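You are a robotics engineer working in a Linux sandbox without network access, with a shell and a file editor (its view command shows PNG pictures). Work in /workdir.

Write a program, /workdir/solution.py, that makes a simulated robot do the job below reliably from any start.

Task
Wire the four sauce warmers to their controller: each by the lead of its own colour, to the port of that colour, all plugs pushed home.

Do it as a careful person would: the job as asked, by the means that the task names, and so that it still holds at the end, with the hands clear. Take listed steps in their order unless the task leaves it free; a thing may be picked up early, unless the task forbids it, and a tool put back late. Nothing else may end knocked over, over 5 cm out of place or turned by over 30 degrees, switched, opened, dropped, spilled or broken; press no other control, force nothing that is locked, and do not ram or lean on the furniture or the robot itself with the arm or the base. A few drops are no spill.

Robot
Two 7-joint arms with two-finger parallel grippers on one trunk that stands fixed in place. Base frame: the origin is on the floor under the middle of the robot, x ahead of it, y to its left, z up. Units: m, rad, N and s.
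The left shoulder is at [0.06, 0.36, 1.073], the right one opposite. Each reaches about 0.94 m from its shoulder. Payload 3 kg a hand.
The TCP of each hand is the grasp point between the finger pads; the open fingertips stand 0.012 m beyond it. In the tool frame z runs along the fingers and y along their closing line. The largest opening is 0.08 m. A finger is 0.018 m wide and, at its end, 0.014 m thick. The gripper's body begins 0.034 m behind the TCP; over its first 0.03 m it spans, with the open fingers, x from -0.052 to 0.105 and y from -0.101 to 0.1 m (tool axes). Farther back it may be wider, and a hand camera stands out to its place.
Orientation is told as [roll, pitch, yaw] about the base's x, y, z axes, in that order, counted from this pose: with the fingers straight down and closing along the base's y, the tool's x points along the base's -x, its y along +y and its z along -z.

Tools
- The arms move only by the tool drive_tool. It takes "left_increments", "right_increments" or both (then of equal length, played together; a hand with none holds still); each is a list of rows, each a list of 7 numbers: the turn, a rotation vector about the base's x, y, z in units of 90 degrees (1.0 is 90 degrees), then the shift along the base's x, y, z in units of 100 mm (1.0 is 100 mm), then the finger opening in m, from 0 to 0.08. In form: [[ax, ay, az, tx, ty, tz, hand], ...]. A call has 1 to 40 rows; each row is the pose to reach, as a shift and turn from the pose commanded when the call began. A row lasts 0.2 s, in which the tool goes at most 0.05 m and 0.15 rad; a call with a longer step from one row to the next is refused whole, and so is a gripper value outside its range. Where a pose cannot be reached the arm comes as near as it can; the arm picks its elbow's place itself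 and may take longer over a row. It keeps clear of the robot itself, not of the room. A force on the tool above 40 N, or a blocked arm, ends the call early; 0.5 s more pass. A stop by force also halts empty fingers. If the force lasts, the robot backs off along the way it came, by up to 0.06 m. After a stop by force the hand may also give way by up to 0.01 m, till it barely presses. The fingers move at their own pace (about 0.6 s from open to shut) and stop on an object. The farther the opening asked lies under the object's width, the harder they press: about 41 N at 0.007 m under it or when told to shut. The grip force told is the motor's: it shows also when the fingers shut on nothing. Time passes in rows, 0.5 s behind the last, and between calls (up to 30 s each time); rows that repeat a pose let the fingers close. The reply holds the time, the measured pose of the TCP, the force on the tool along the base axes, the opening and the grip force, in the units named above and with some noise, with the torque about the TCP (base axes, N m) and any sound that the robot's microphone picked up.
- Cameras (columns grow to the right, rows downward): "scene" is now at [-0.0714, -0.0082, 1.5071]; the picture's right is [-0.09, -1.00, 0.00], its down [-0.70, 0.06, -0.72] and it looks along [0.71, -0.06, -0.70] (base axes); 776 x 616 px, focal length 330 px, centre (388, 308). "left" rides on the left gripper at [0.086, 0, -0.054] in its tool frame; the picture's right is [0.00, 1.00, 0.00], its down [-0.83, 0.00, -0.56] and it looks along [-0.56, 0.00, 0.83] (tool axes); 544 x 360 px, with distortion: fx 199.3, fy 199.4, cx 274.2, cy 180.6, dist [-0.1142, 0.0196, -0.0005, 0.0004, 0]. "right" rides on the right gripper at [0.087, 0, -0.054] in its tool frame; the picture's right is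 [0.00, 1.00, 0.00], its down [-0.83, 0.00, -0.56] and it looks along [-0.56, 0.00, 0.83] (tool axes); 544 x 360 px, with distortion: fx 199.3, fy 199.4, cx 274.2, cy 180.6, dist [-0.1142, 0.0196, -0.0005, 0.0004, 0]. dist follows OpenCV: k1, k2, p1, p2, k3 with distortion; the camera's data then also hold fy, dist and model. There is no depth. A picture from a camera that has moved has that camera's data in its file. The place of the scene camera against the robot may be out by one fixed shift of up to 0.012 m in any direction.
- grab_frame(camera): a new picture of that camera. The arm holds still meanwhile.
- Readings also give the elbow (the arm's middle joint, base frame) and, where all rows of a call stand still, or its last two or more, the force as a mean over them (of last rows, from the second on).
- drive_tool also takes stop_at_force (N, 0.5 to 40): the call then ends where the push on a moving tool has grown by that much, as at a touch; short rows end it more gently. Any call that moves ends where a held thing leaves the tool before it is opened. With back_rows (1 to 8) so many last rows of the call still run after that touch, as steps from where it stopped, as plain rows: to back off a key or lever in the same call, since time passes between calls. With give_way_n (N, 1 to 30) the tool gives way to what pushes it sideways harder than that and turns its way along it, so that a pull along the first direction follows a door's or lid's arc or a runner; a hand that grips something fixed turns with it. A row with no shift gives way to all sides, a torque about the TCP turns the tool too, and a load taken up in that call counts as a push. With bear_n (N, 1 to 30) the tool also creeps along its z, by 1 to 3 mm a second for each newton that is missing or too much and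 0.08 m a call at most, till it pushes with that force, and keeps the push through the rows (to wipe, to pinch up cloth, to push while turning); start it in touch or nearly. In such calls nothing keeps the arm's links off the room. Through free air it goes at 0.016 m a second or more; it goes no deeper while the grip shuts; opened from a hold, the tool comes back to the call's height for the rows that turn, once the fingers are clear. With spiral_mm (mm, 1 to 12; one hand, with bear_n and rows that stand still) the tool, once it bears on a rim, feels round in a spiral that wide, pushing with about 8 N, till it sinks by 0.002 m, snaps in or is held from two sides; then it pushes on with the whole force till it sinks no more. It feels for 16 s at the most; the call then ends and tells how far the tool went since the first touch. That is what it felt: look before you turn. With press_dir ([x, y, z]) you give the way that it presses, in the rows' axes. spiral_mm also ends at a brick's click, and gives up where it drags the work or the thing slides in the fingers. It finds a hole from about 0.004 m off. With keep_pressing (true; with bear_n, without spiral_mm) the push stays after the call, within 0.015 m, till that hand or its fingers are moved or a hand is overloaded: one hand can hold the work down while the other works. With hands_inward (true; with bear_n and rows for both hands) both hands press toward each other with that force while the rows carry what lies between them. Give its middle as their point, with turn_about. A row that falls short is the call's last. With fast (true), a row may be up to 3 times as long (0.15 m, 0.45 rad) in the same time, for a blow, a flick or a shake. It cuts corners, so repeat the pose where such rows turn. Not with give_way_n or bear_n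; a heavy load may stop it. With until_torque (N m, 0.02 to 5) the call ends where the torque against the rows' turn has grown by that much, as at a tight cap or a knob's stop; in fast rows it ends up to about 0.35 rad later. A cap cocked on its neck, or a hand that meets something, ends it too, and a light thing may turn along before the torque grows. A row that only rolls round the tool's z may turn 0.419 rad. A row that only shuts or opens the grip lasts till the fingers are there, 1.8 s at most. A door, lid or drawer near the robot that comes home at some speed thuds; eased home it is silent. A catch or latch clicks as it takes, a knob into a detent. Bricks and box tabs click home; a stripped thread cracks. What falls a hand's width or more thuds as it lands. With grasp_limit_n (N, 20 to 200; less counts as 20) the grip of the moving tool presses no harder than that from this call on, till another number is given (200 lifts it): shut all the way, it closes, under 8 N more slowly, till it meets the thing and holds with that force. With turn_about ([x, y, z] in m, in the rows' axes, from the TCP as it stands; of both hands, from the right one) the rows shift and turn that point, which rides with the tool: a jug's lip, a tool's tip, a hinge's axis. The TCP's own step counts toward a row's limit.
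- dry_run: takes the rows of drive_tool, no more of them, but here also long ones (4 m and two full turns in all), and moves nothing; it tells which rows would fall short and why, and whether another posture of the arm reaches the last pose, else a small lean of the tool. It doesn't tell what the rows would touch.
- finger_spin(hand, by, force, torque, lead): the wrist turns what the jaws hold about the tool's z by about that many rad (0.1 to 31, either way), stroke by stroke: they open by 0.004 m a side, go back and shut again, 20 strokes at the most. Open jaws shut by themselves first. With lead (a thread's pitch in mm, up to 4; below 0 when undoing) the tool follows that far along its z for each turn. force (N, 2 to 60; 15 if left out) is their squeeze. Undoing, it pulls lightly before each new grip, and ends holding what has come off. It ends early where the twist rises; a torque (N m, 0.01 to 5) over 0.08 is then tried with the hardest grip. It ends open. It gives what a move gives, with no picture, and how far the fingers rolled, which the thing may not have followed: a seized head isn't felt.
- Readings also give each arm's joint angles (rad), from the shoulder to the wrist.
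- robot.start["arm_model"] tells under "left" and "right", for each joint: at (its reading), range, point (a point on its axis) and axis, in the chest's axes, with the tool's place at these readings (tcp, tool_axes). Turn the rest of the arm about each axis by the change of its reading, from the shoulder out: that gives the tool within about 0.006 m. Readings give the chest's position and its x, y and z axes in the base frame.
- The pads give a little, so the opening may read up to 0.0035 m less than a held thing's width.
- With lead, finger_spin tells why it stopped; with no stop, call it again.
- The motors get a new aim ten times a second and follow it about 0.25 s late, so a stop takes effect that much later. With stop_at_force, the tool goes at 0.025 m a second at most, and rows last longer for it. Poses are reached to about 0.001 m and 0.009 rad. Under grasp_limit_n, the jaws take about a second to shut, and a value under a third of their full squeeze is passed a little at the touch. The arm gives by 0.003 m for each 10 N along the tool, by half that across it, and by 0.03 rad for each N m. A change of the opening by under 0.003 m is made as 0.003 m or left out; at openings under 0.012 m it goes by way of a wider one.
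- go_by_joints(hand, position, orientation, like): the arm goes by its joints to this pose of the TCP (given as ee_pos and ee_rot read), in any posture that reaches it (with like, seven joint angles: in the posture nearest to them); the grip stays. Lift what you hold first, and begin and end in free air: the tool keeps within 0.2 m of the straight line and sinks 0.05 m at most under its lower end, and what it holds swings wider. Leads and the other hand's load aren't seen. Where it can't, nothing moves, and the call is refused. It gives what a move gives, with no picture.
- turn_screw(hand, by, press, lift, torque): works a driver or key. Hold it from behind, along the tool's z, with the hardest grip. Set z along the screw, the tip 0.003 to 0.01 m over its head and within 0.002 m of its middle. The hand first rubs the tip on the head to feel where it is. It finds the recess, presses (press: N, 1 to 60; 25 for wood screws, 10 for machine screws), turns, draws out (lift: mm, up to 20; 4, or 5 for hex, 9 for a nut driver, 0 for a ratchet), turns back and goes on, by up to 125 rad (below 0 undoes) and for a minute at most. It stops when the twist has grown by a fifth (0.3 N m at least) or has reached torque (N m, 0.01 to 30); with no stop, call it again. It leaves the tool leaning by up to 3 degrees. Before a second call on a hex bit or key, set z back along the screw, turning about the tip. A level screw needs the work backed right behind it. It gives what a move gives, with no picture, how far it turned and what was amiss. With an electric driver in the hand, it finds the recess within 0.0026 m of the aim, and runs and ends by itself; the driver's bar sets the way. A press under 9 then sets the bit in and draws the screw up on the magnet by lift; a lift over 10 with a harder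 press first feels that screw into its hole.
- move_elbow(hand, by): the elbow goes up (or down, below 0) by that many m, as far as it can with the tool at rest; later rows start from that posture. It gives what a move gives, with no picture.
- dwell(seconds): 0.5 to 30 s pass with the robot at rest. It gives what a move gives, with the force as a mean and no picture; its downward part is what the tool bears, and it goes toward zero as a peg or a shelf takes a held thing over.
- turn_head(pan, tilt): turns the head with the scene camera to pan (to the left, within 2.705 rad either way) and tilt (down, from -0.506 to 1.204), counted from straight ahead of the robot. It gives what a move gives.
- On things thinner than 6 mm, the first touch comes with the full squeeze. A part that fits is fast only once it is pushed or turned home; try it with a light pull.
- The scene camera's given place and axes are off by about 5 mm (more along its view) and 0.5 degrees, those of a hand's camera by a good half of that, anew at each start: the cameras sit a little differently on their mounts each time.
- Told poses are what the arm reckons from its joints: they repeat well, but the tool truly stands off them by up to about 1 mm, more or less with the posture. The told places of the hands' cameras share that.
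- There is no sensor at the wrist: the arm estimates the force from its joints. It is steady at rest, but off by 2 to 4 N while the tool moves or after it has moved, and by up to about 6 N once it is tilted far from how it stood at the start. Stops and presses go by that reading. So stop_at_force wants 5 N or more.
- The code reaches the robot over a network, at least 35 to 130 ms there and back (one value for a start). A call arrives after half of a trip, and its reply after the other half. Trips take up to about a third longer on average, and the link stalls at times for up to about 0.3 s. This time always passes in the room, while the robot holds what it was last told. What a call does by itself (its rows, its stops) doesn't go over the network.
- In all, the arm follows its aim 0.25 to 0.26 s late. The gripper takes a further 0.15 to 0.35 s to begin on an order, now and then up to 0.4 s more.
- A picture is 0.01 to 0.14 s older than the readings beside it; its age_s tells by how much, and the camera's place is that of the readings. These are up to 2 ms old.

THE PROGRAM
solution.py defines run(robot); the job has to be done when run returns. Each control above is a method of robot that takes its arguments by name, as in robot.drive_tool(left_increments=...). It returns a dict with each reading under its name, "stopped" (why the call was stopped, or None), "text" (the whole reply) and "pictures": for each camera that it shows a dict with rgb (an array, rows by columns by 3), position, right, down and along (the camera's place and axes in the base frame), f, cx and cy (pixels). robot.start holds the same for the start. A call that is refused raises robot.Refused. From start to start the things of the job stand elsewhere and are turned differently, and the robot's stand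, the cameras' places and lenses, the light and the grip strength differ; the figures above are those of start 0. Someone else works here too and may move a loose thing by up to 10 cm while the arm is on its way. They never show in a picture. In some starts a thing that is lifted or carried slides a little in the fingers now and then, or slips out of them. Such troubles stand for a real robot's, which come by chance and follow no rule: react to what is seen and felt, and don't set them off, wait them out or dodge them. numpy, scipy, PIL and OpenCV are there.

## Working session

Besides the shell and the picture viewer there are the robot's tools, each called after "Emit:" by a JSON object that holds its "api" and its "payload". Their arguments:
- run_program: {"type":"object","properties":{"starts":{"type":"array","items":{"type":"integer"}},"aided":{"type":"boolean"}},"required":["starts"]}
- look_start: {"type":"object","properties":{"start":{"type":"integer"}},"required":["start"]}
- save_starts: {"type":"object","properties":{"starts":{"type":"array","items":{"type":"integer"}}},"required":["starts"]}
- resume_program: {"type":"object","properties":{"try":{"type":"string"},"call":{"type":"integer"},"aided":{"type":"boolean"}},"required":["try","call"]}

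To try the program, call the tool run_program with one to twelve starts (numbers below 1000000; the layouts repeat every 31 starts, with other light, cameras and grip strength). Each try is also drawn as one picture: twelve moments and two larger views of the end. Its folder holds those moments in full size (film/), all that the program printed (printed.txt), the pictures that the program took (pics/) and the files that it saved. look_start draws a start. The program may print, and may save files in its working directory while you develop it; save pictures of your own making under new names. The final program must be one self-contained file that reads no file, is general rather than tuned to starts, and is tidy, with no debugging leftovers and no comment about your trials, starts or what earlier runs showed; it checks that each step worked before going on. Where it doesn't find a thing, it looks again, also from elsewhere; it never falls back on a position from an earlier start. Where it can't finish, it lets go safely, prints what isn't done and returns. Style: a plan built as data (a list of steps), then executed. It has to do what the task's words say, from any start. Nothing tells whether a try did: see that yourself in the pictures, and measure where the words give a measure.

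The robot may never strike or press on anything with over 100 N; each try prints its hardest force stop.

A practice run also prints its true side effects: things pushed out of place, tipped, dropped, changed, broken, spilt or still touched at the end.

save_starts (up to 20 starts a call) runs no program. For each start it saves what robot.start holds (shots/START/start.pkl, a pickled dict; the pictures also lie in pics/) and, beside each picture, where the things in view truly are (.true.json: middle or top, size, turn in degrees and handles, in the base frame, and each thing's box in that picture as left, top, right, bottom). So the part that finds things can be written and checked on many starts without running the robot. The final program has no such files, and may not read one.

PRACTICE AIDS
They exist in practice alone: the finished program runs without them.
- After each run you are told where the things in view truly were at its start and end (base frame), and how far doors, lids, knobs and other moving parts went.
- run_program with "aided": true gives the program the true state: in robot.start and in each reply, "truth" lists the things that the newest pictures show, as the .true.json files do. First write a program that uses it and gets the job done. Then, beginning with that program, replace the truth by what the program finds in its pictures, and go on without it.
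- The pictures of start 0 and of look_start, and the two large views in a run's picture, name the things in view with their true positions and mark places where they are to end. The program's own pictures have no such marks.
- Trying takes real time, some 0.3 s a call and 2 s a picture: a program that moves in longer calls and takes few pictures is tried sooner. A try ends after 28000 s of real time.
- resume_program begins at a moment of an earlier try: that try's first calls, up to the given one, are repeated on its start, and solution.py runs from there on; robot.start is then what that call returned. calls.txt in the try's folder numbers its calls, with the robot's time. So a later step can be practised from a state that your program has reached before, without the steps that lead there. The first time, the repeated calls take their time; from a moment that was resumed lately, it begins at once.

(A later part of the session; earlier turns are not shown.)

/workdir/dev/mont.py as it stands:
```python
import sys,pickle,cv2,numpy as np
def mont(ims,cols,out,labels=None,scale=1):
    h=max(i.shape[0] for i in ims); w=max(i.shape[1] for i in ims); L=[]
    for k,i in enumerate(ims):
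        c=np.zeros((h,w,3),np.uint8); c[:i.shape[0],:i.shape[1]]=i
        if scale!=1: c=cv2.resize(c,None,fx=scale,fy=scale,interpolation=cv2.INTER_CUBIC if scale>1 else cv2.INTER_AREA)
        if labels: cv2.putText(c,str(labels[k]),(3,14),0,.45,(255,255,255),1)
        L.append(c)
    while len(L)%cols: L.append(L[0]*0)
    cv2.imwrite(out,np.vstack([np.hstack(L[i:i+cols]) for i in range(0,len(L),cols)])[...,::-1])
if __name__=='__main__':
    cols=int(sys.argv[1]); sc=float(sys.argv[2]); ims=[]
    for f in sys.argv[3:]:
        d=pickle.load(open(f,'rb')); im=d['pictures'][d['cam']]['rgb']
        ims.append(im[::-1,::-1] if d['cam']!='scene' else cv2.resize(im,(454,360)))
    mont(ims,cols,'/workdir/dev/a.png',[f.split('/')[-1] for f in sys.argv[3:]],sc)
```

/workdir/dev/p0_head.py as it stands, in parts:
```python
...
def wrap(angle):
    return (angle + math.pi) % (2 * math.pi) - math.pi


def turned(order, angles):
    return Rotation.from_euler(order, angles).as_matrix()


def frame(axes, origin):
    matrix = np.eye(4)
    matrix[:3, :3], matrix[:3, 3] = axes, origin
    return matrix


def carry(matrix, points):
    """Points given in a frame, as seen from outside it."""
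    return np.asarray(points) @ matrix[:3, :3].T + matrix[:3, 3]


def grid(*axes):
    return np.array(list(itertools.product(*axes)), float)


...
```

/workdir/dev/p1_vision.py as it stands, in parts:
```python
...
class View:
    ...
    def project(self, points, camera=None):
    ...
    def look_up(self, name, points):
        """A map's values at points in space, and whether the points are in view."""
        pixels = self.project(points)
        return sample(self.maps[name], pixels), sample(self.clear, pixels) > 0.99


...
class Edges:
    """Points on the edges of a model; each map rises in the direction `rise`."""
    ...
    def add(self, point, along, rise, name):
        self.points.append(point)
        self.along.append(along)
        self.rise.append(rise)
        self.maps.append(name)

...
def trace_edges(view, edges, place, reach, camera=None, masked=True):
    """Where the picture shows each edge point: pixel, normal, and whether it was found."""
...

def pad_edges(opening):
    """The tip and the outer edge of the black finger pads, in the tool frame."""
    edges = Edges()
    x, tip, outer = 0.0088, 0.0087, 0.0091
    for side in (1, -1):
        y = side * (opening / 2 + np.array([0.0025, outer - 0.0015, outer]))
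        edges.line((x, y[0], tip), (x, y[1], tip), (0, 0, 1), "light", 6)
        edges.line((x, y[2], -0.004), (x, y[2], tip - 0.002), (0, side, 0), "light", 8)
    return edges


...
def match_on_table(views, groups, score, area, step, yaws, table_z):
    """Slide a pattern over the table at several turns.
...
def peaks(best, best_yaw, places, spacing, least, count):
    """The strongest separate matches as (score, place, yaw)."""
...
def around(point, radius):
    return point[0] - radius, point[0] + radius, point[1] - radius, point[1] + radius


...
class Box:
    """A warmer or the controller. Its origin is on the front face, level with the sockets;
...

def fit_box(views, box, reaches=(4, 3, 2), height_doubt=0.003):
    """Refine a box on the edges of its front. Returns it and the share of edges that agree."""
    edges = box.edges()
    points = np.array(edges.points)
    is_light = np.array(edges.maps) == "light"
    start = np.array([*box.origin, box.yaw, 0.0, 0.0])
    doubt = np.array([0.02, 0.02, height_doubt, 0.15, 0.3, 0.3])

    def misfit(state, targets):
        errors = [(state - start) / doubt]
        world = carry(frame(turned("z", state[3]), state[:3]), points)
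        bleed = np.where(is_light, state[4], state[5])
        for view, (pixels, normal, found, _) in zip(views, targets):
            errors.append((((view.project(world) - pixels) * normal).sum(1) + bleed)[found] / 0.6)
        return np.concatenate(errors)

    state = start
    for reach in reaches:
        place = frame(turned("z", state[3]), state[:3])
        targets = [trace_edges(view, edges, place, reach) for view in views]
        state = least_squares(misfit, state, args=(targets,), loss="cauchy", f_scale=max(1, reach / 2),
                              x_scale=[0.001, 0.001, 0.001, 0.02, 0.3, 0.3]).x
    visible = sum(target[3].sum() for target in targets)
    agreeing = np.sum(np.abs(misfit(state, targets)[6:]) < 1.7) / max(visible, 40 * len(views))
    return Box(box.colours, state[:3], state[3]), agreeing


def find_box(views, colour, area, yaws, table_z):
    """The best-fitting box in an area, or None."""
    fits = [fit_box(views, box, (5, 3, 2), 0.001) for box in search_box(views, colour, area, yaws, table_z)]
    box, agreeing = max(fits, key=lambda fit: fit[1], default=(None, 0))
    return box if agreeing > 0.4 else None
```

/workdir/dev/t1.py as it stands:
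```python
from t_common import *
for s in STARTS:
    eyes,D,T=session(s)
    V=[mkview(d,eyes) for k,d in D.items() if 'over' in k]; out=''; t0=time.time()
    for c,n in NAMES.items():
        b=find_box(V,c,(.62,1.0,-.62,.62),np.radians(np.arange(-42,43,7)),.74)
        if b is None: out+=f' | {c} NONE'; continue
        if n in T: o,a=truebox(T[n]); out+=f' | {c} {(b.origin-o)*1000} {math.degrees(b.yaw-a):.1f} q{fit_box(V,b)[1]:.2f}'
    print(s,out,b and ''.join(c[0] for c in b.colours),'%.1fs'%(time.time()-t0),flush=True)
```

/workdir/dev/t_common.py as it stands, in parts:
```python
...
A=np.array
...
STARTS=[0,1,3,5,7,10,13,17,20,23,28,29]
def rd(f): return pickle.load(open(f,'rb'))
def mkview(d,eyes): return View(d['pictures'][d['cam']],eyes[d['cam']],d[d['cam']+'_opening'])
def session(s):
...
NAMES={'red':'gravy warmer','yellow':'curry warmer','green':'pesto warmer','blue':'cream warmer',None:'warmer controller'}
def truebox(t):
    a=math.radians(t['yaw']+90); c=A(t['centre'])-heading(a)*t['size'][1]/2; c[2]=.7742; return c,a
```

View /workdir/dev/a.png

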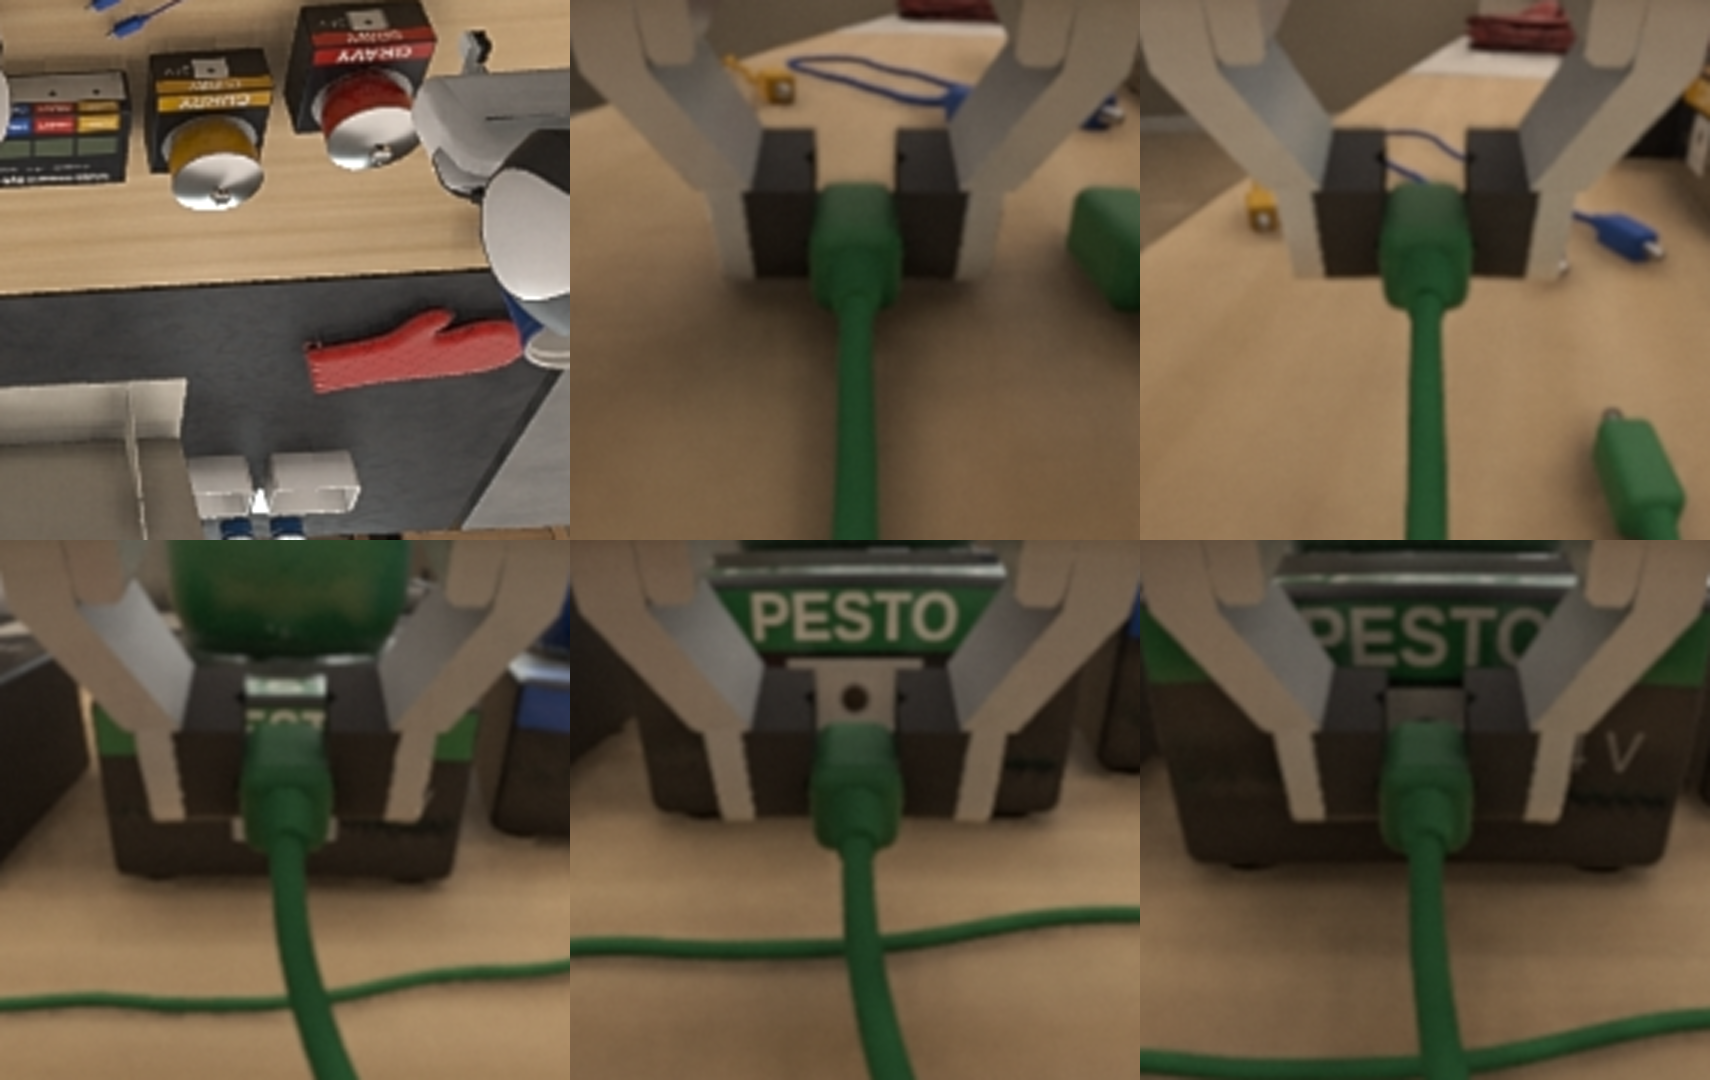

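```bash
cd /workdir/dev && python3 - <<'EOF'
from t_common import *
ims=[]
for f in ['/workdir/runs/006_start2/p008_side_left.pkl','/workdir/runs/006_start2/p009_side_left.pkl','/workdir/runs/007_start2/p006_side_left.pkl','/workdir/runs/007_start2/p008_side_left.pkl']:
    d=rd(f); im=d['pictures'][d['cam']]['rgb']; ims.append(im[::-1,::-1]); print(f,d['right_ee_pos'],d['left_ee_pos'],d['left_ee_rot'])
mont(ims,2,'a.png',None,1.6)
EOF
cat ../runs/008_start2/printed.txt | cut -c1-220 | head -30
```

```text
/workdir/runs/006_start2/p008_side_left.pkl [0.7327, -0.1951, 0.7851] [0.6207, 0.0998, 0.8602] [0.004, -0.4, -1.576]
/workdir/runs/006_start2/p009_side_left.pkl [0.7329, -0.1952, 0.7849] [0.6299, -0.0387, 0.8196] [-0.001, -0.4, -1.22]
/workdir/runs/007_start2/p006_side_left.pkl [0.759, -0.1948, 0.7828] [0.6287, -0.04, 0.8199] [0.0, -0.403, -1.224]
/workdir/runs/007_start2/p008_side_left.pkl [0.7587, -0.1952, 0.7827] [0.629, -0.04, 0.8195] [-0.002, -0.401, -1.223]
[22.9 real 1.9] right [0.7386, -0.1952, 0.7839] [-0.002, -0.301, 0.0] F [-0.6, 0.5, -0.1] T [-0.19, 0.1, -0.06] op 0.012 44.9  None [] []
    [('green plug', [0.74, -0.195, 0.775], 90), ('pesto warmer', [0.831, -0.195, 0.808], 0)]
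[24.2 real 1.4] right [0.7394, -0.1955, 0.7837] [-0.002, -0.301, 0.0] F [-0.4, 0.9, 0.0] T [-0.26, 0.12, -0.07] op 0.012 44.8  None [] []
[25.3 real 1.4] right [0.7404, -0.1953, 0.7836] [-0.002, -0.301, 0.0] F [-1.2, 1.0, -0.2] T [-0.29, 0.01, -0.08] op 0.012 45.2  None [] []
[26.5 real 1.5] right [0.7412, -0.1953, 0.7828] [-0.002, -0.297, 0.0] F [-2.0, 2.1, -1.9] T [-0.19, 0.04, 0.01] op 0.012 44.7  None [] []
    [('green plug', [0.742, -0.195, 0.774], 90), ('pesto warmer', [0.831, -0.195, 0.808], 0)]
[27.8 real 1.5] right [0.7423, -0.1952, 0.7828] [-0.002, -0.297, 0.0] F [-3.4, 1.2, -2.5] T [-0.16, 0.01, 0.0] op 0.012 45.1  None [] []
[28.9 real 1.5] right [0.7427, -0.1952, 0.7828] [-0.002, -0.297, 0.0] F [-4.6, 1.0, -2.1] T [-0.14, 0.0, 0.01] op 0.012 44.8  None [] []
[30.1 real 1.5] right [0.7434, -0.1951, 0.7827] [-0.002, -0.295, 0.0] F [-5.9, 0.9, -1.5] T [-0.09, -0.05, -0.02] op 0.012 45.2  None [] []
    [('green plug', [0.744, -0.195, 0.774], 90), ('pesto warmer', [0.831, -0.195, 0.808], 0)]
[31.4 real 1.5] right [0.7438, -0.1951, 0.7827] [-0.002, -0.295, 0.0] F [-7.6, 0.7, -1.1] T [-0.09, -0.02, 0.0] op 0.012 45.1  None [] []
[32.5 real 1.5] right [0.7445, -0.1951, 0.7828] [-0.002, -0.293, 0.0] F [-8.5, 0.6, -0.9] T [-0.08, -0.03, 0.01] op 0.012 45.4  None [] []
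[33.7 real 1.5] right [0.7448, -0.1951, 0.7828] [-0.002, -0.293, 0.0] F [-9.7, 0.5, -0.5] T [-0.08, -0.02, 0.02] op 0.012 45.0  None [] []
    [('green plug', [0.746, -0.195, 0.774], 90), ('pesto warmer', [0.831, -0.195, 0.808], 0)]
[34.9 real 1.5] right [0.7452, -0.195, 0.7829] [-0.004, -0.291, 0.0] F [-11.9, 0.6, 0.1] T [-0.09, -0.01, -0.02] op 0.012 44.9  None [] []
[36.1 real 1.3] right [0.7454, -0.195, 0.7829] [-0.004, -0.291, 0.0] F [-13.2, 0.5, 0.4] T [-0.09, -0.02, -0.01] op 0.012 45.4  None [] []
[37.3 real 1.6] right [0.7461, -0.1951, 0.7829] [-0.004, -0.29, 0.002] F [-16.1, 0.0, 1.3] T [-0.08, 0.03, -0.02] op 0.012 45.0  None [] []
    [('green plug', [0.747, -0.195, 0.774], 90), ('pesto warmer', [0.831, -0.195, 0.808], 0)]
[38.5 real 1.6] right [0.7466, -0.1951, 0.7829] [-0.004, -0.29, 0.002] F [-18.1, 0.0, 2.3] T [-0.1, 0.03, -0.01] op 0.012 45.1  None [] []
[39.7 real 1.5] right [0.7467, -0.1951, 0.7829] [-0.004, -0.29, 0.002] F [-19.6, -0.2, 2.6] T [-0.09, 0.02, -0.01] op 0.012 45.0  None [] []
[40.9 real 1.8] right [0.7492, -0.195, 0.7829] [-0.004, -0.29, 0.002] F [-17.0, -0.6, 1.7] T [-0.07, 0.04, -0.02] op 0.012 45.1  None [] []
    [('green plug', [0.75, -0.195, 0.774], 90), ('pesto warmer', [0.831, -0.195, 0.808], 0)]
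[42.1 real 1.7] right [0.7504, -0.1951, 0.7828] [-0.004, -0.291, 0.002] F [-16.7, 0.0, 1.7] T [-0.08, 0.04, -0.05] op 0.012 44.8  None ['heard: snap'] []
    [('green plug', [0.751, -0.195, 0.774], 90), ('pesto warmer', [0.831, -0.195, 0.808], 0)]
[43.3 real 1.4] right [0.7504, -0.1951, 0.7828] [-0.003, -0.293, 0.0] F [-11.1, 0.1, 0.2] T [-0.09, 0.02, -0.04] op 0.012 44.8  None [] []
[44.5 real 1.3] right [0.7504, -0.1951, 0.7828] [-0.003, -0.295, 0.0] F [-8.0, 0.3, -0.6] T [-0.08, 0.01, -0.03] op 0.012 45.2  None [] []
[45.7 real 1.8] right [0.7504, -0.1951, 0.7827] [-0.002, -0.297, 0.0] F [-1.7, 0.7, -2.4] T [-0.09, -0.01, -0.02] op 0.012 45.2  None [] []
    [('green plug', [0.751, -0.195, 0.774], 90), ('pesto warmer', [0.831, -0.195, 0.808], 0)]
[46.9 real 1.3] right [0.7504, -0.195, 0.7827] [-0.002, -0.299, 0.0] F [1.7, 0.8, -3.3] T [-0.07, -0.01, -0.03] op 0.012 45.2  None [] []
[48.1 real 1.2] right [0.7503, -0.1951, 0.7826] [-0.001, -0.302, 0.0] F [7.9, 1.4, -4.9] T [-0.08, -0.03, -0.02] op 0.012 45.1  None [] []
```

View /workdir/dev/a.png

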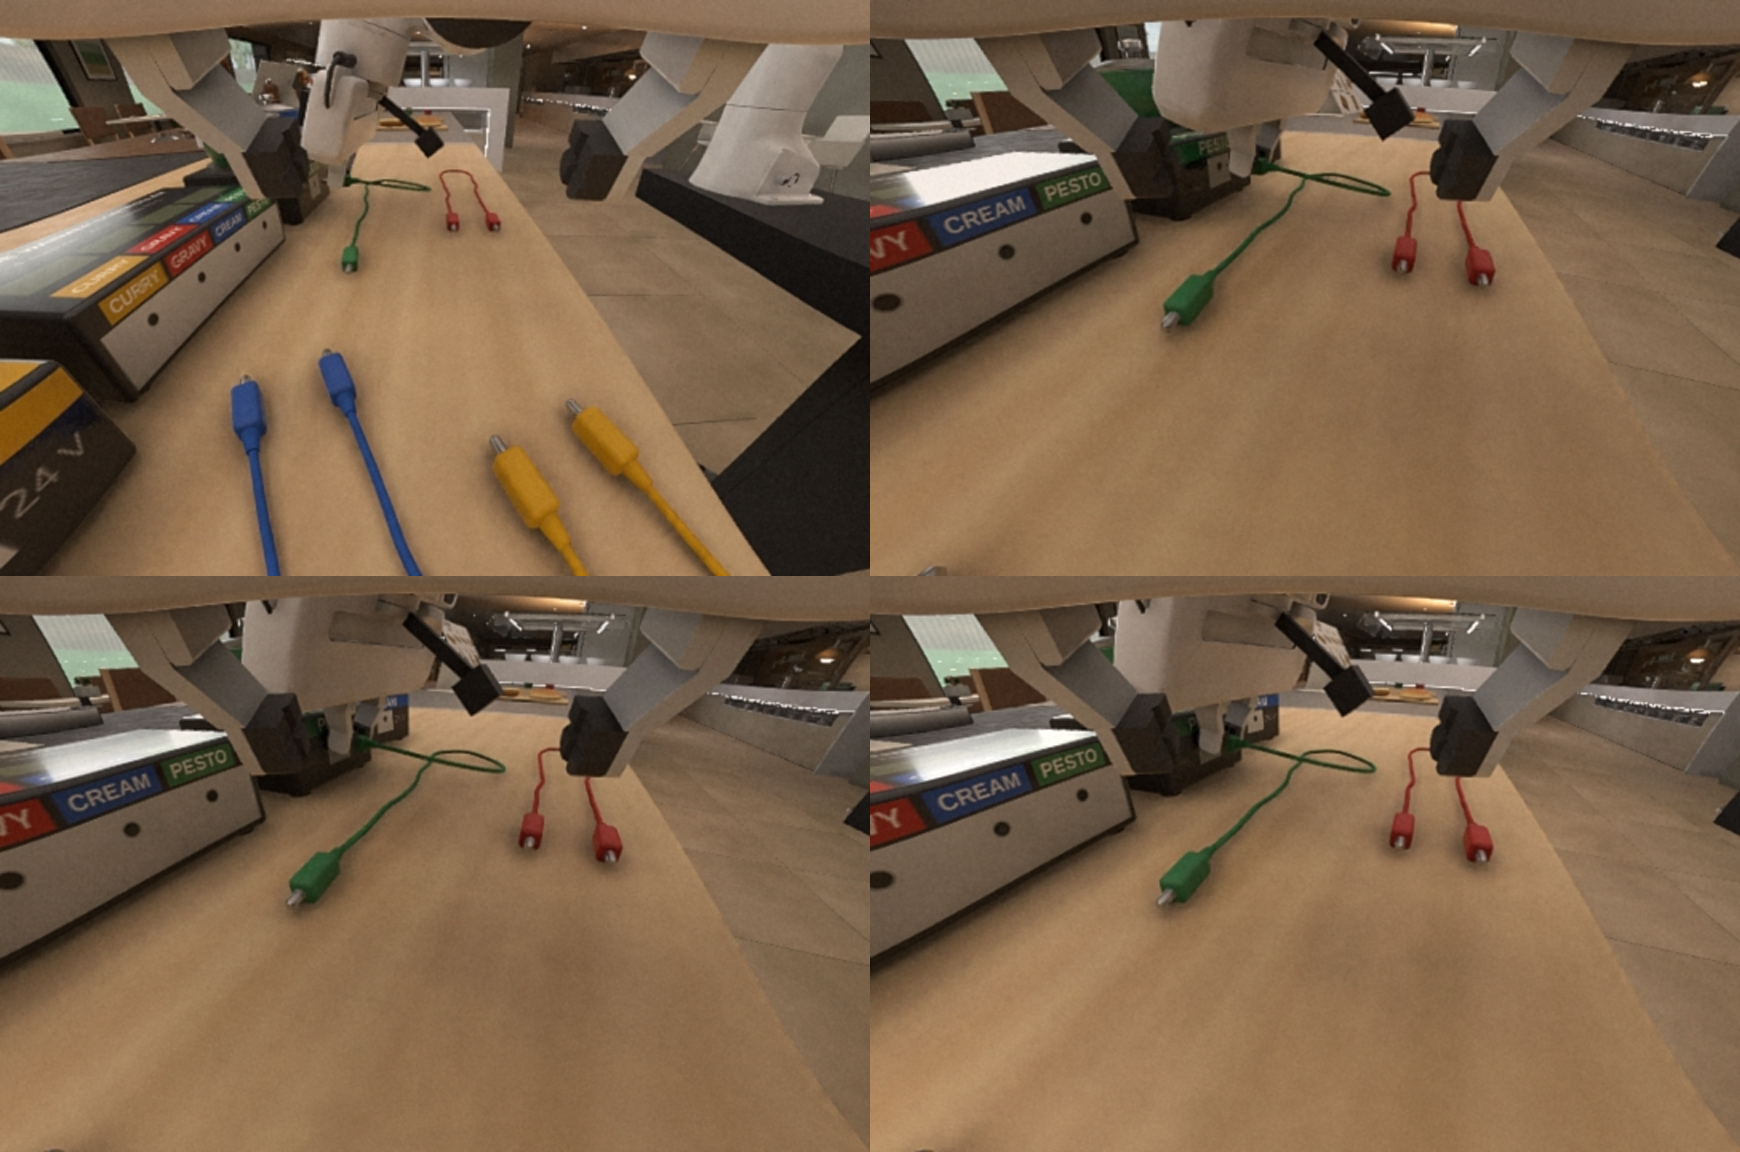

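```bash
cd /workdir/dev && cat > t6.py <<'EOF'
from t_common import *
res,_=rd('mounts.pkl'); ims=[]
for s,key,c in [(0,'plughigh_left','yellow'),(0,'far_gravy_left','yellow'),(3,'plughigh_right','green'),(7,'far_pesto','blue')]:
    eyes,D,T=session(s)
    for h in HANDS: eyes[h].mount=res[s,h]
    d=[d for k,d in D.items() if key in k][0]; v=mkview(d,eyes)
    o,a=truebox(T[NAMES[c]]); b=Box((c,),o,a); k=4
    im=cv2.resize(v.picture['rgb'],None,fx=k,fy=k,interpolation=cv2.INTER_CUBIC); im=((im/255)**.7*255).astype(np.uint8)
    an=np.linspace(0,2*np.pi,60)
    for z,r in ((.802,.047),(.815,.047),(.858,.047),(.876,.008)):
        P=np.c_[.075+r*np.cos(an),r*np.sin(an),0*an+z-.7742]
        for p in v.project(carry(b.place,P)): cv2.circle(im,tuple(np.round((p+.5)*k-.5).astype(int)),2,(255,0,255),-1)
    P=A([[0,-.0575,.0278],[0,.0575,.0278],[.13,.0575,.0278],[.13,-.0575,.0278],[0,-.0575,.0278]])
    for i in range(4):
        for p in v.project(carry(b.place,np.linspace(P[i],P[i+1],20))): cv2.circle(im,tuple(np.round((p+.5)*k-.5).astype(int)),2,(0,255,255),-1)
    cx=(v.project(carry(b.place,A([.06,0,.04])))*k).astype(int); x0=int(np.clip(cx[0]-400,0,544*k-800)); y0=int(np.clip(cx[1]-300,0,360*k-600))
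    ims.append(im[y0:y0+600,x0:x0+800][::-1,::-1])
mont(ims,2,'a.png')
EOF
python3 t6.py
```

```text
(no output)
```

View /workdir/dev/a.png

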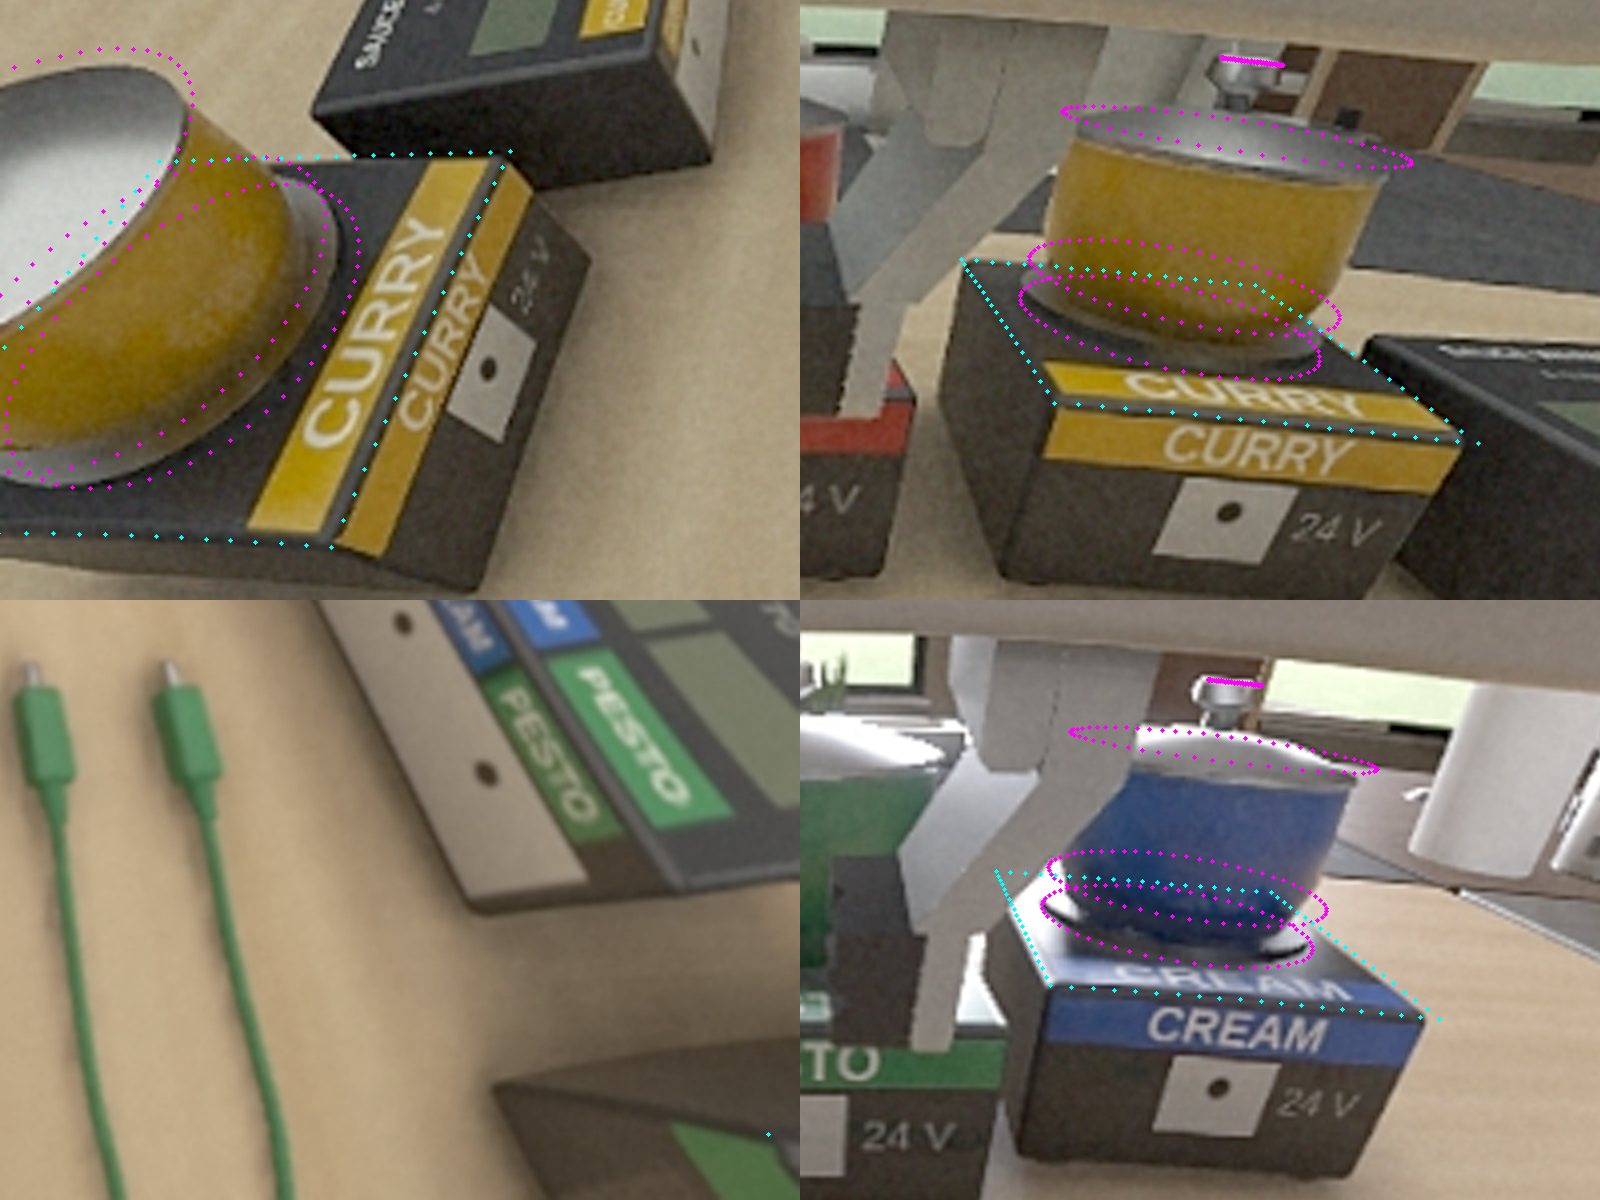

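```bash
cd /workdir/dev
python3 - <<'EOF'
s=open('p1_vision.py').read()
a=s.index('def fit_box'); b=s.index('def find_box')
s=s[:a]+'''def fit_box(views, box, reaches=(4, 3, 2), height_doubt=0.003):
    """Refine a box on the edges of its front. Returns it and the share of edges that agree."""
    edges = box.edges()
    state, agreeing = fit_edges(views, lambda view, place: edges, [*box.origin, box.yaw, 0.0],
                                [0.02, 0.02, height_doubt, 0.15, 1e-4], reaches, 40)
    return Box(box.colours, state[:3], state[3]), agreeing


'''+s[b:]
a=s.index('def pad_edges')
s=s[:a]+'''def place_of(state):
    """The frame of a thing from its position, yaw and upward pitch."""
    return frame(turned("ZY", [state[3], -state[4]]), state[:3])


def fit_edges(views, model, start, doubt, reaches, expected, masked=True):
    """Move a thing till the edges of its model lie on those in the views.

    The state is position, yaw and pitch; doubt tells how far each may stray. Two more
    numbers take up how far light and colour bleed over an edge. Returns the state and
    the share of the visible edge points (at least of those expected) that agree.
    """
    start, doubt = np.array([*start, 0.0, 0.0]), np.array([*doubt, 0.3, 0.4])

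    def misfit(state, traced):
        errors, place = [(state - start) / doubt], place_of(state)
        for view, points, is_light, (pixels, normal, found, _) in traced:
            off = ((view.project(carry(place, points)) - pixels) * normal).sum(1)
            errors.append((off + np.where(is_light, state[5], state[6]))[found] / 0.6)
        return np.concatenate(errors)

    def soften(squares, scale):
        ratio = np.where(np.arange(len(squares)) < len(start), 0.0, squares / scale)
        cost = np.where(ratio > 0, scale * np.log1p(ratio), squares)
        return np.array([cost, 1 / (1 + ratio), 0 * squares])

    state = start
    for reach in reaches:
        place, traced = place_of(state), []
        for view in views:
            edges = model(view, place)
            traced.append((view, np.array(edges.points), np.array(edges.maps) == "light",
                           trace_edges(view, edges, place, reach, masked=masked)))
        state = least_squares(misfit, state, args=(traced,), max_nfev=25,
                              loss=lambda squares: soften(squares, max(1, reach / 2) ** 2),
                              x_scale=[0.001, 0.001, 0.001, 0.02, 0.02, 0.3, 0.3]).x
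    visible = sum(trace[3].sum() for *_, trace in traced)
    agreeing = np.sum(np.abs(misfit(state, traced)[len(start):]) < 1.7)
    return state[:5], agreeing / max(visible, expected)


'''+s[a:]
open('p1_vision.py','w').write(s)
EOF
cat > p2_plugs.py <<'EOF'


# ---------------------------------------------------------------- plugs

@dataclass
class Plug:
    """A plug. Its origin is the middle of its body; x points along the pin."""
    colour: str
    origin: np.ndarray
    yaw: float
    pitch: float = 0.0

    @property
    def place(self):
        return place_of([*self.origin, self.yaw, self.pitch])


def plug_outline(view, place, colour):
    """Those edges of a plug's rounded body that bound it in a view."""
    radius = 0.002
    half = np.array([PLUG_HALF_LENGTH, PLUG_HALF_WIDTH, PLUG_HALF_WIDTH]) - radius
    camera = carry(np.linalg.inv(place), view.camera[:3, 3])
    lead = grid(np.linspace(-0.04, -PLUG_HALF_LENGTH, 14), [0], [0]) - camera
    edges = Edges()
    for axis, signs in itertools.product(range(3), grid([1, -1], [1, -1])):
        corner = np.insert(signs, axis, 0)
        if np.sum((corner * camera > half)[corner != 0]) != 1:
            continue
        along = np.eye(3)[axis]
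        for share in np.linspace(-0.9, 0.9, 9 if axis == 0 else 5):
            point = half * (corner + share * along)
            ray = (point - camera) / np.linalg.norm(point - camera)
            out = np.cross(along, ray)
            out *= np.sign(out @ corner) / np.linalg.norm(out)
            if np.linalg.norm(np.cross(lead, ray), axis=1).min() > 0.0022:
                edges.add(point + radius * out, along, -out, colour)
    return edges


def fit_plug(views, plug, doubt, reaches=(4, 3, 2), masked=True):
    """Refine a plug on its outline. Returns it and the share of the outline that agrees."""
    state, agreeing = fit_edges(views, lambda view, place: plug_outline(view, place, plug.colour),
                                [*plug.origin, plug.yaw, plug.pitch], doubt, reaches, 18, masked)
    return Plug(plug.colour, state[:3], *state[3:]), agreeing


def plug_pattern(colour):
    """A body of the colour, wider than a lead, with the lead going on at one end only."""
    def points(xs, ys):
        return colour, grid(xs, ys, [PLUG_HALF_WIDTH])

    body = [points([-0.01, -0.003, 0.003, 0.01], [y]) for y in (-0.0045, 0.0, 0.0045)]
    beside = colour, grid([-0.02, -0.007, 0.007, 0.02], [-0.014, 0.014], [PLUG_HALF_WIDTH])

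    def score(right, middle, left, off_body, tail, nose):
        filled = np.minimum(np.minimum(right, left), middle)
        return filled * (0.8 + 0.4 * (tail - nose)) - 0.6 * off_body

    return body + [beside, points([-0.019, -0.023, -0.027], [0.0]), points([0.019, 0.023, 0.027], [0.0])], score


def find_plugs(views, colour, area, table_z):
    """The plugs of a colour that lie on the table in an area, the surest first."""
    groups, score = plug_pattern(colour)
    matches = match_on_table(views, groups, score, area, 0.002, np.radians(np.arange(0, 360, 15)), table_z)
    found = []
    for match, place, yaw in peaks(*matches, 0.013, 0.4, 5):
        rough = Plug(colour, place + PLUG_HALF_WIDTH * UP, yaw)
        seeing = [view for view in views if view.look_up(colour, rough.origin[None])[1][0]]
        nearest = sorted(seeing, key=lambda view: np.linalg.norm(view.camera[:3, 3] - place))[:1]
        if nearest:
            plug, agreeing = fit_plug(nearest, rough, [0.005, 0.005, 0.0003, 0.3, 0.01])
            if agreeing > 0.5 and all(np.linalg.norm(plug.origin - other.origin) > 0.011 for _, other in found):
                found.append((match + agreeing, plug))
    return [plug for _, plug in sorted(found, key=lambda pair: -pair[0])]
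EOF
cat > t7.py <<'EOF'
from t_common import *
def trueplugs(T):
    out=[]
    for k,t in T.items():
        if t['name'].endswith('plug'):
            c=t['name'].split()[0]; L=T[c+' lead']['corners']; p=A(t['centre'])
            e=min([A(L[0]),A(L[-1])],key=lambda q:np.linalg.norm(q-p)); out.append((c,p,math.atan2(*(p-e)[1::-1])))
    return out
if __name__=='__main__':
  for s in STARTS:
    eyes,D,T=session(s); TP=trueplugs(T)
    for key in ('over','plughigh','plugmid','pluglow'):
        V=[mkview(d,eyes) for k,d in D.items() if key in k]; out=''; t0=time.time()
        for c in COLOURS if key=='over' else ('yellow','red'):
            area=(.45,.9,-.6,.6) if key=='over' else around([p for cc,p,a in TP if cc==c][0],.07)
            for p in find_plugs(V,c,area,.74):
                t=min([t for t in TP if t[0]==c],key=lambda t:np.linalg.norm(t[1]-p.origin)); e=(p.origin-t[1])*1000
                out+=f' {c[0]}({e[0]:.0f},{e[1]:.0f},{math.degrees(wrap(p.yaw-t[2])):.0f})' if np.linalg.norm(e)<15 else f' {c[0]}FALSE{p.origin[:2]*100}'
        print(s,key,out,'%.1fs'%(time.time()-t0),flush=True)
EOF
time python3 t7.py; python3 t1.py | cut -c1-250 | head -3
```

```text
0 over  g(-1,-0,-2) g(-1,-0,-1) gFALSE[ 87.5 -11.2] gFALSE[87.1 -9. ] gFALSE[ 90.9 -21.6] b(2,-2,3) b(2,-2,0) bFALSE[86.6 -5.8] y(1,-1,-1) y(2,-1,-1) yFALSE[85.1  7.4] yFALSE[85.1 18.2] yFALSE[87.4 17.7] r(-2,-1,-0) r(-2,-1,-3) rFALSE[87.9 25.5] rFALSE[84.6 24.9] rFALSE[84.4 32.2] 1.3s
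0 plughigh  y(-1,-0,-2) y(-1,0,-0) r(-0,-1,-2) r(-1,-1,-0) 0.3s
0 plugmid  y(-0,-1,-1) y(0,-0,0) r(-0,-0,-1) r(-1,0,1) 0.4s
0 pluglow  y(0,-0,0) y(0,-3,1) r(-1,1,1) r(0,0,-2) 0.4s
1 over  g(1,-0,1) g(1,-0,1) gFALSE[ 88.6 -22.3] b(-2,-1,2) b(-2,-1,2) b(-3,11,166) y(-2,0,-5) y(-3,0,1) yFALSE[78.4 13.7] r(-2,-3,-1) r(-2,-2,-1) rFALSE[75.8 29. ] rFALSE[78.4 29.2] 1.3s
1 plughigh  y(2,2,-5) y(1,2,-0) y(-0,13,-175) r(1,1,-1) r(1,2,-1) r(3,-13,-169) 0.3s
1 plugmid  y(1,1,-0) y(2,1,-5) r(2,1,-1) r(2,2,-1) 0.4s
1 pluglow  y(0,0,-0) y(1,0,-4) r(1,2,-1) r(2,2,-1) 0.4s
3 over  g(-1,1,-1) g(-1,0,-2) gFALSE[86.9 -8.3] gFALSE[ 85.9 -19.5] b(0,-2,3) b(-0,2,-64) bFALSE[ 87.7 -47.9] bFALSE[86.5 -4.8] y(-0,-0,2) y(-1,-1,-7) yFALSE[87.  17.6] yFALSE[87.3  7. ] r(-1,1,64) r(-1,0,1) rFALSE[83.6 24.6] rFALSE[86.7 35.8] rFALSE[86.4 24.3] 1.4s
3 plughigh  y(-1,-0,3) y(-1,-1,-7) r(1,-2,2) r(1,-1,64) 0.4s
3 plugmid  y(0,-0,3) y(-1,-1,-7) r(1,0,64) r(1,-1,1) 0.4s
3 pluglow  y(-0,-1,-7) y(1,0,3) r(1,0,64) r(1,0,1) 0.4s
5 over  g(-0,3,62) g(-0,3,-1) gFALSE[ 84.8 -10.7] gFALSE[ 82.1 -11.8] b(2,-1,-5) b(2,-2,1) bFALSE[ 88.8 -20.6] bFALSE[ 85.6 -30.9] bFALSE[ 88.1 -29.6] y(1,-2,-7) y(1,-1,-1) yFALSE[81.9 34. ] yFALSE[83.  23.8] r(-1,2,1) r(-1,2,91) rFALSE[88.1 54.6] rFALSE[85.2 42.9] rFALSE[85.1 52.7] 1.4s
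5 plughigh  y(-2,-1,-6) y(-3,-1,-2) y(-8,10,166) r(-3,-1,1) r(-3,-1,91) 0.4s
5 plugmid  y(-2,-1,-0) y(-2,-1,-12) y(-5,10,163) r(-2,-1,1) r(-2,-1,91) 0.4s
5 pluglow  y(-1,-2,-2) y(2,-8,-4) y(-4,4,174) r(-2,-1,0) r(-2,-1,90) 0.3s
7 over  g(-0,2,-2) g(-0,-1,1) gFALSE[ 79.3 -16.6] gFALSE[88.9 -6.8] b(-1,-1,10) bFALSE[ 81.8 -33.9] b(-1,9,166) y(-2,-0,-7) y(-2,-1,1) yFALSE[83.6 29.4] r(-0,1,1) r(0,1,-2) rFALSE[77.5 37.9] rFALSE[74.7 36.5] 1.4s
7 plughigh  y(-2,-0,3) y(-7,9,167) r(0,0,0) r(1,0,-2) 0.4s
7 plugmid  y(-1,-1,2) y(-1,-2,-8) r(1,0,1) r(1,0,-2) 0.4s
7 pluglow  y(-1,-1,-7) y(-3,3,-175) r(1,-1,-2) r(1,-0,0) 0.5s
10 over  g(1,4,68) gFALSE[ 88.  -46.6] g(2,3,-3) gFALSE[ 84.  -24.6] gFALSE[ 86.9 -24.3] b(5,7,-50) bFALSE[85.6 -9.3] b(3,4,0) bFALSE[ 82.  -43.1] y(-0,-1,-63) y(-0,-1,-1) yFALSE[87.2 10.3] r(2,5,-1) r(2,5,-1) rFALSE[89.  30.3] rFALSE[85.3 19.6] rFALSE[88.2 20. ] 1.5s
10 plughigh  y(-0,-1,-64) y(-0,-2,-1) r(-2,-1,-1) r(-2,-1,-1) 0.4s
10 plugmid  y(-0,-2,-0) y(-0,-1,-65) r(-0,-0,-1) r(-0,0,-1) 0.4s
10 pluglow  y(-0,-2,-1) y(0,-2,-65) r(0,0,-2) r(0,-6,179) 0.4s
13 over  g(-1,-0,-0) g(-0,1,1) gFALSE[79.2 -8.3] gFALSE[ 79.8 -20. ] b(1,-1,-65) b(1,-0,0) bFALSE[ 85.5 -25.6] bFALSE[ 84.3 -25.2] y(1,-0,-63) y(0,-0,2) yFALSE[86.6 18. ] yFALSE[87.4 38.3] r(0,-1,-0) r(1,-1,63) rFALSE[84.1 45.4] rFALSE[86.2 47. ] rFALSE[87.8 43.2] 1.4s
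13 plughigh  y(-0,1,-64) y(-1,1,1) r(-1,-1,63) r(-1,-2,-0) 0.4s
13 plugmid  y(-1,0,2) y(-0,0,-63) r(-1,-1,-0) r(-1,-1,64) 0.4s
13 pluglow  y(-0,-0,-63) y(-1,-0,2) r(-1,-2,0) r(-0,-1,63) 0.4s
17 over  gFALSE[ 83.6 -19.5] g(-1,-0,58) gFALSE[ 83.6 -10.7] gFALSE[83.8 -8.9] b(1,2,2) b(0,1,-63) bFALSE[85.  -5.7] bFALSE[84.5 -3.8] bFALSE[ 84.8 -48.7] y(-1,-1,2) y(-0,-0,-9) yFALSE[77.  15.6] yFALSE[78.5 16.2] yFALSE[76.9 13.3] r(-1,1,1) r(-1,0,2) rFALSE[80.  34.3] rFALSE[79.9 23.3] rFALSE[79.3 30.3] 1.4s
17 plughigh  y(-2,0,2) y(-2,1,-7) r(-1,-1,1) r(-2,-0,1) 0.4s
17 plugmid  y(-1,0,2) y(-1,0,-8) r(-2,0,2) r(-2,1,2) 0.4s
17 pluglow  y(-1,-1,2) y(-0,-1,-8) r(-2,1,2) r(-1,1,2) 0.4s
20 over  g(-1,1,63) g(-1,1,-2) gFALSE[85.9 -6.6] gFALSE[ 87.7 -16.7] gFALSE[88.9 -6.3] b(0,-1,1) b(0,-1,-2) bFALSE[ 79.8 -35.9] bFALSE[ 81.2 -25.1] y(0,-1,4) y(-1,0,-61) yFALSE[85.8 17.8] yFALSE[86.  24.8] r(1,-2,63) r(1,-3,-0) rFALSE[84. 36.] rFALSE[84.5 43.6] 1.4s
20 plughigh  y(-0,-0,3) y(-2,1,-65) r(-1,-0,64) r(-1,0,1) 0.4s
20 plugmid  y(-0,-1,2) y(-2,-0,-65) r(-2,1,1) r(-2,0,64) 0.4s
20 pluglow  y(-0,-2,2) y(-1,-1,-65) r(-1,1,1) r(-1,1,65) 0.4s
23 over  g(0,0,54) g(-0,0,1) gFALSE[ 79.5 -23.4] b(-0,-2,1) b(-1,-2,5) bFALSE[ 80.8 -41.9] bFALSE[ 80.5 -30.9] y(-0,-2,-63) yFALSE[85.9 13.4] yFALSE[86.  21.9] yFALSE[74.  20.6] r(-0,0,-2) r(-1,1,68) rFALSE[75.2 38.7] rFALSE[79.  37.1] rFALSE[79.1 29.1] 1.3s
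23 plughigh  y(0,-2,-66) y(0,-1,1) y(2,11,-170) r(0,-1,0) r(1,-1,69) rFALSE[55.  -2.5] 0.3s
23 plugmid  y(1,-2,1) y(1,-2,-64) r(1,-0,0) r(1,0,69) 0.4s
23 pluglow  y(1,-2,-63) y(1,-2,3) r(1,-1,-1) r(1,-1,68) 0.4s
28 over  g(-1,1,-2) g(-1,1,62) gFALSE[ 86.7 -10.5] gFALSE[ 84.1 -18.9] gFALSE[ 83.4 -27.5] b(0,-3,-61) b(0,-3,3) bFALSE[85.6 -2.8] y(-1,-2,3) y(0,-2,-8) yFALSE[86.  -1.5] yFALSE[89.9 13.9] r(-2,0,-1) r(-1,0,-1) rFALSE[87.6 26. ] rFALSE[ 86.8 -19.4] rFALSE[84.4 25.2] 1.3s
28 plughigh  y(-1,0,-6) y(-2,-0,2) r(-0,-2,1) r(0,-2,-0) r(6,-12,-166) 0.4s
28 plugmid  y(-0,-1,-7) y(-2,-1,2) r(-1,-2,1) r(-0,-1,0) 0.4s
28 pluglow  y(0,-1,-7) y(-2,0,-177) r(-0,-2,1) r(-1,-2,1) 0.4s
29 over  gFALSE[ 82.2 -18.3] gFALSE[ 81.8 -10.1] g(-2,1,67) gFALSE[82.8 -7.7] gFALSE[ 82.2 -19.7] b(-0,2,-3) b(1,2,2) bFALSE[ 85.4 -36. ] bFALSE[ 80.1 -45.6] y(-1,0,-1) y(-1,0,-72) yFALSE[76.5  6.3] yFALSE[89.1  5.9] yFALSE[78.7 16.9] r(-1,1,-1) r(-1,1,64) rFALSE[83.2 24.3] rFALSE[82.8 31.2] rFALSE[86.1 24.2] 1.4s
29 plughigh  y(-1,1,-0) y(-1,2,-73) r(-2,-0,1) r(-2,0,63) 0.4s
29 plugmid  y(-0,1,-1) y(-1,1,-73) r(-2,0,0) r(-2,1,64) rFALSE[57.6 -6.2] 0.4s
29 pluglow  y(-0,0,-1) y(-1,1,-75) r(-1,0,64) r(-1,0,-0) 0.4s
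0  | red [ 1.6 -1.5 -0.1] -0.2 q0.86 | yellow [ 0.4 -1.2  1. ] 0.8 q0.88 | green [ 2.5 -2.2  0.6] 0.2 q0.55 | blue [ 4.4 -6.   0.2] 1.9 q0.61 | None [ 1.1 -1.6 -1.6] -0.0 q0.65 yrbg 2.0s
1  | red [ 0.1 -0.6 -1.2] 1.6 q0.66 | yellow [-0.5 -0.5 -1.9] 0.5 q0.65 | green [-2.3 -1.2  0.7] -2.3 q0.65 | blue [-2.7  0.6 -0.5] -5.7 q0.60 | None [-0.1 -1.4  0.9] -0.1 q0.64 yrbg 2.2s
3  | red [-3.2 -2.   1.1] -0.8 q0.78 | yellow [-2.4 -0.8  0.7] -0.3 q0.74 | green [-2.3  0.1 -0.4] -0.6 q0.70 | blue [-2.1  1.7 -0.5] -0.6 q0.59 | None [-1.5 -0.4  0.5] -0.2 q0.76 yrbg 2.0s
real	0m35.327s
user	0m34.708s
sys	0m0.820s
```

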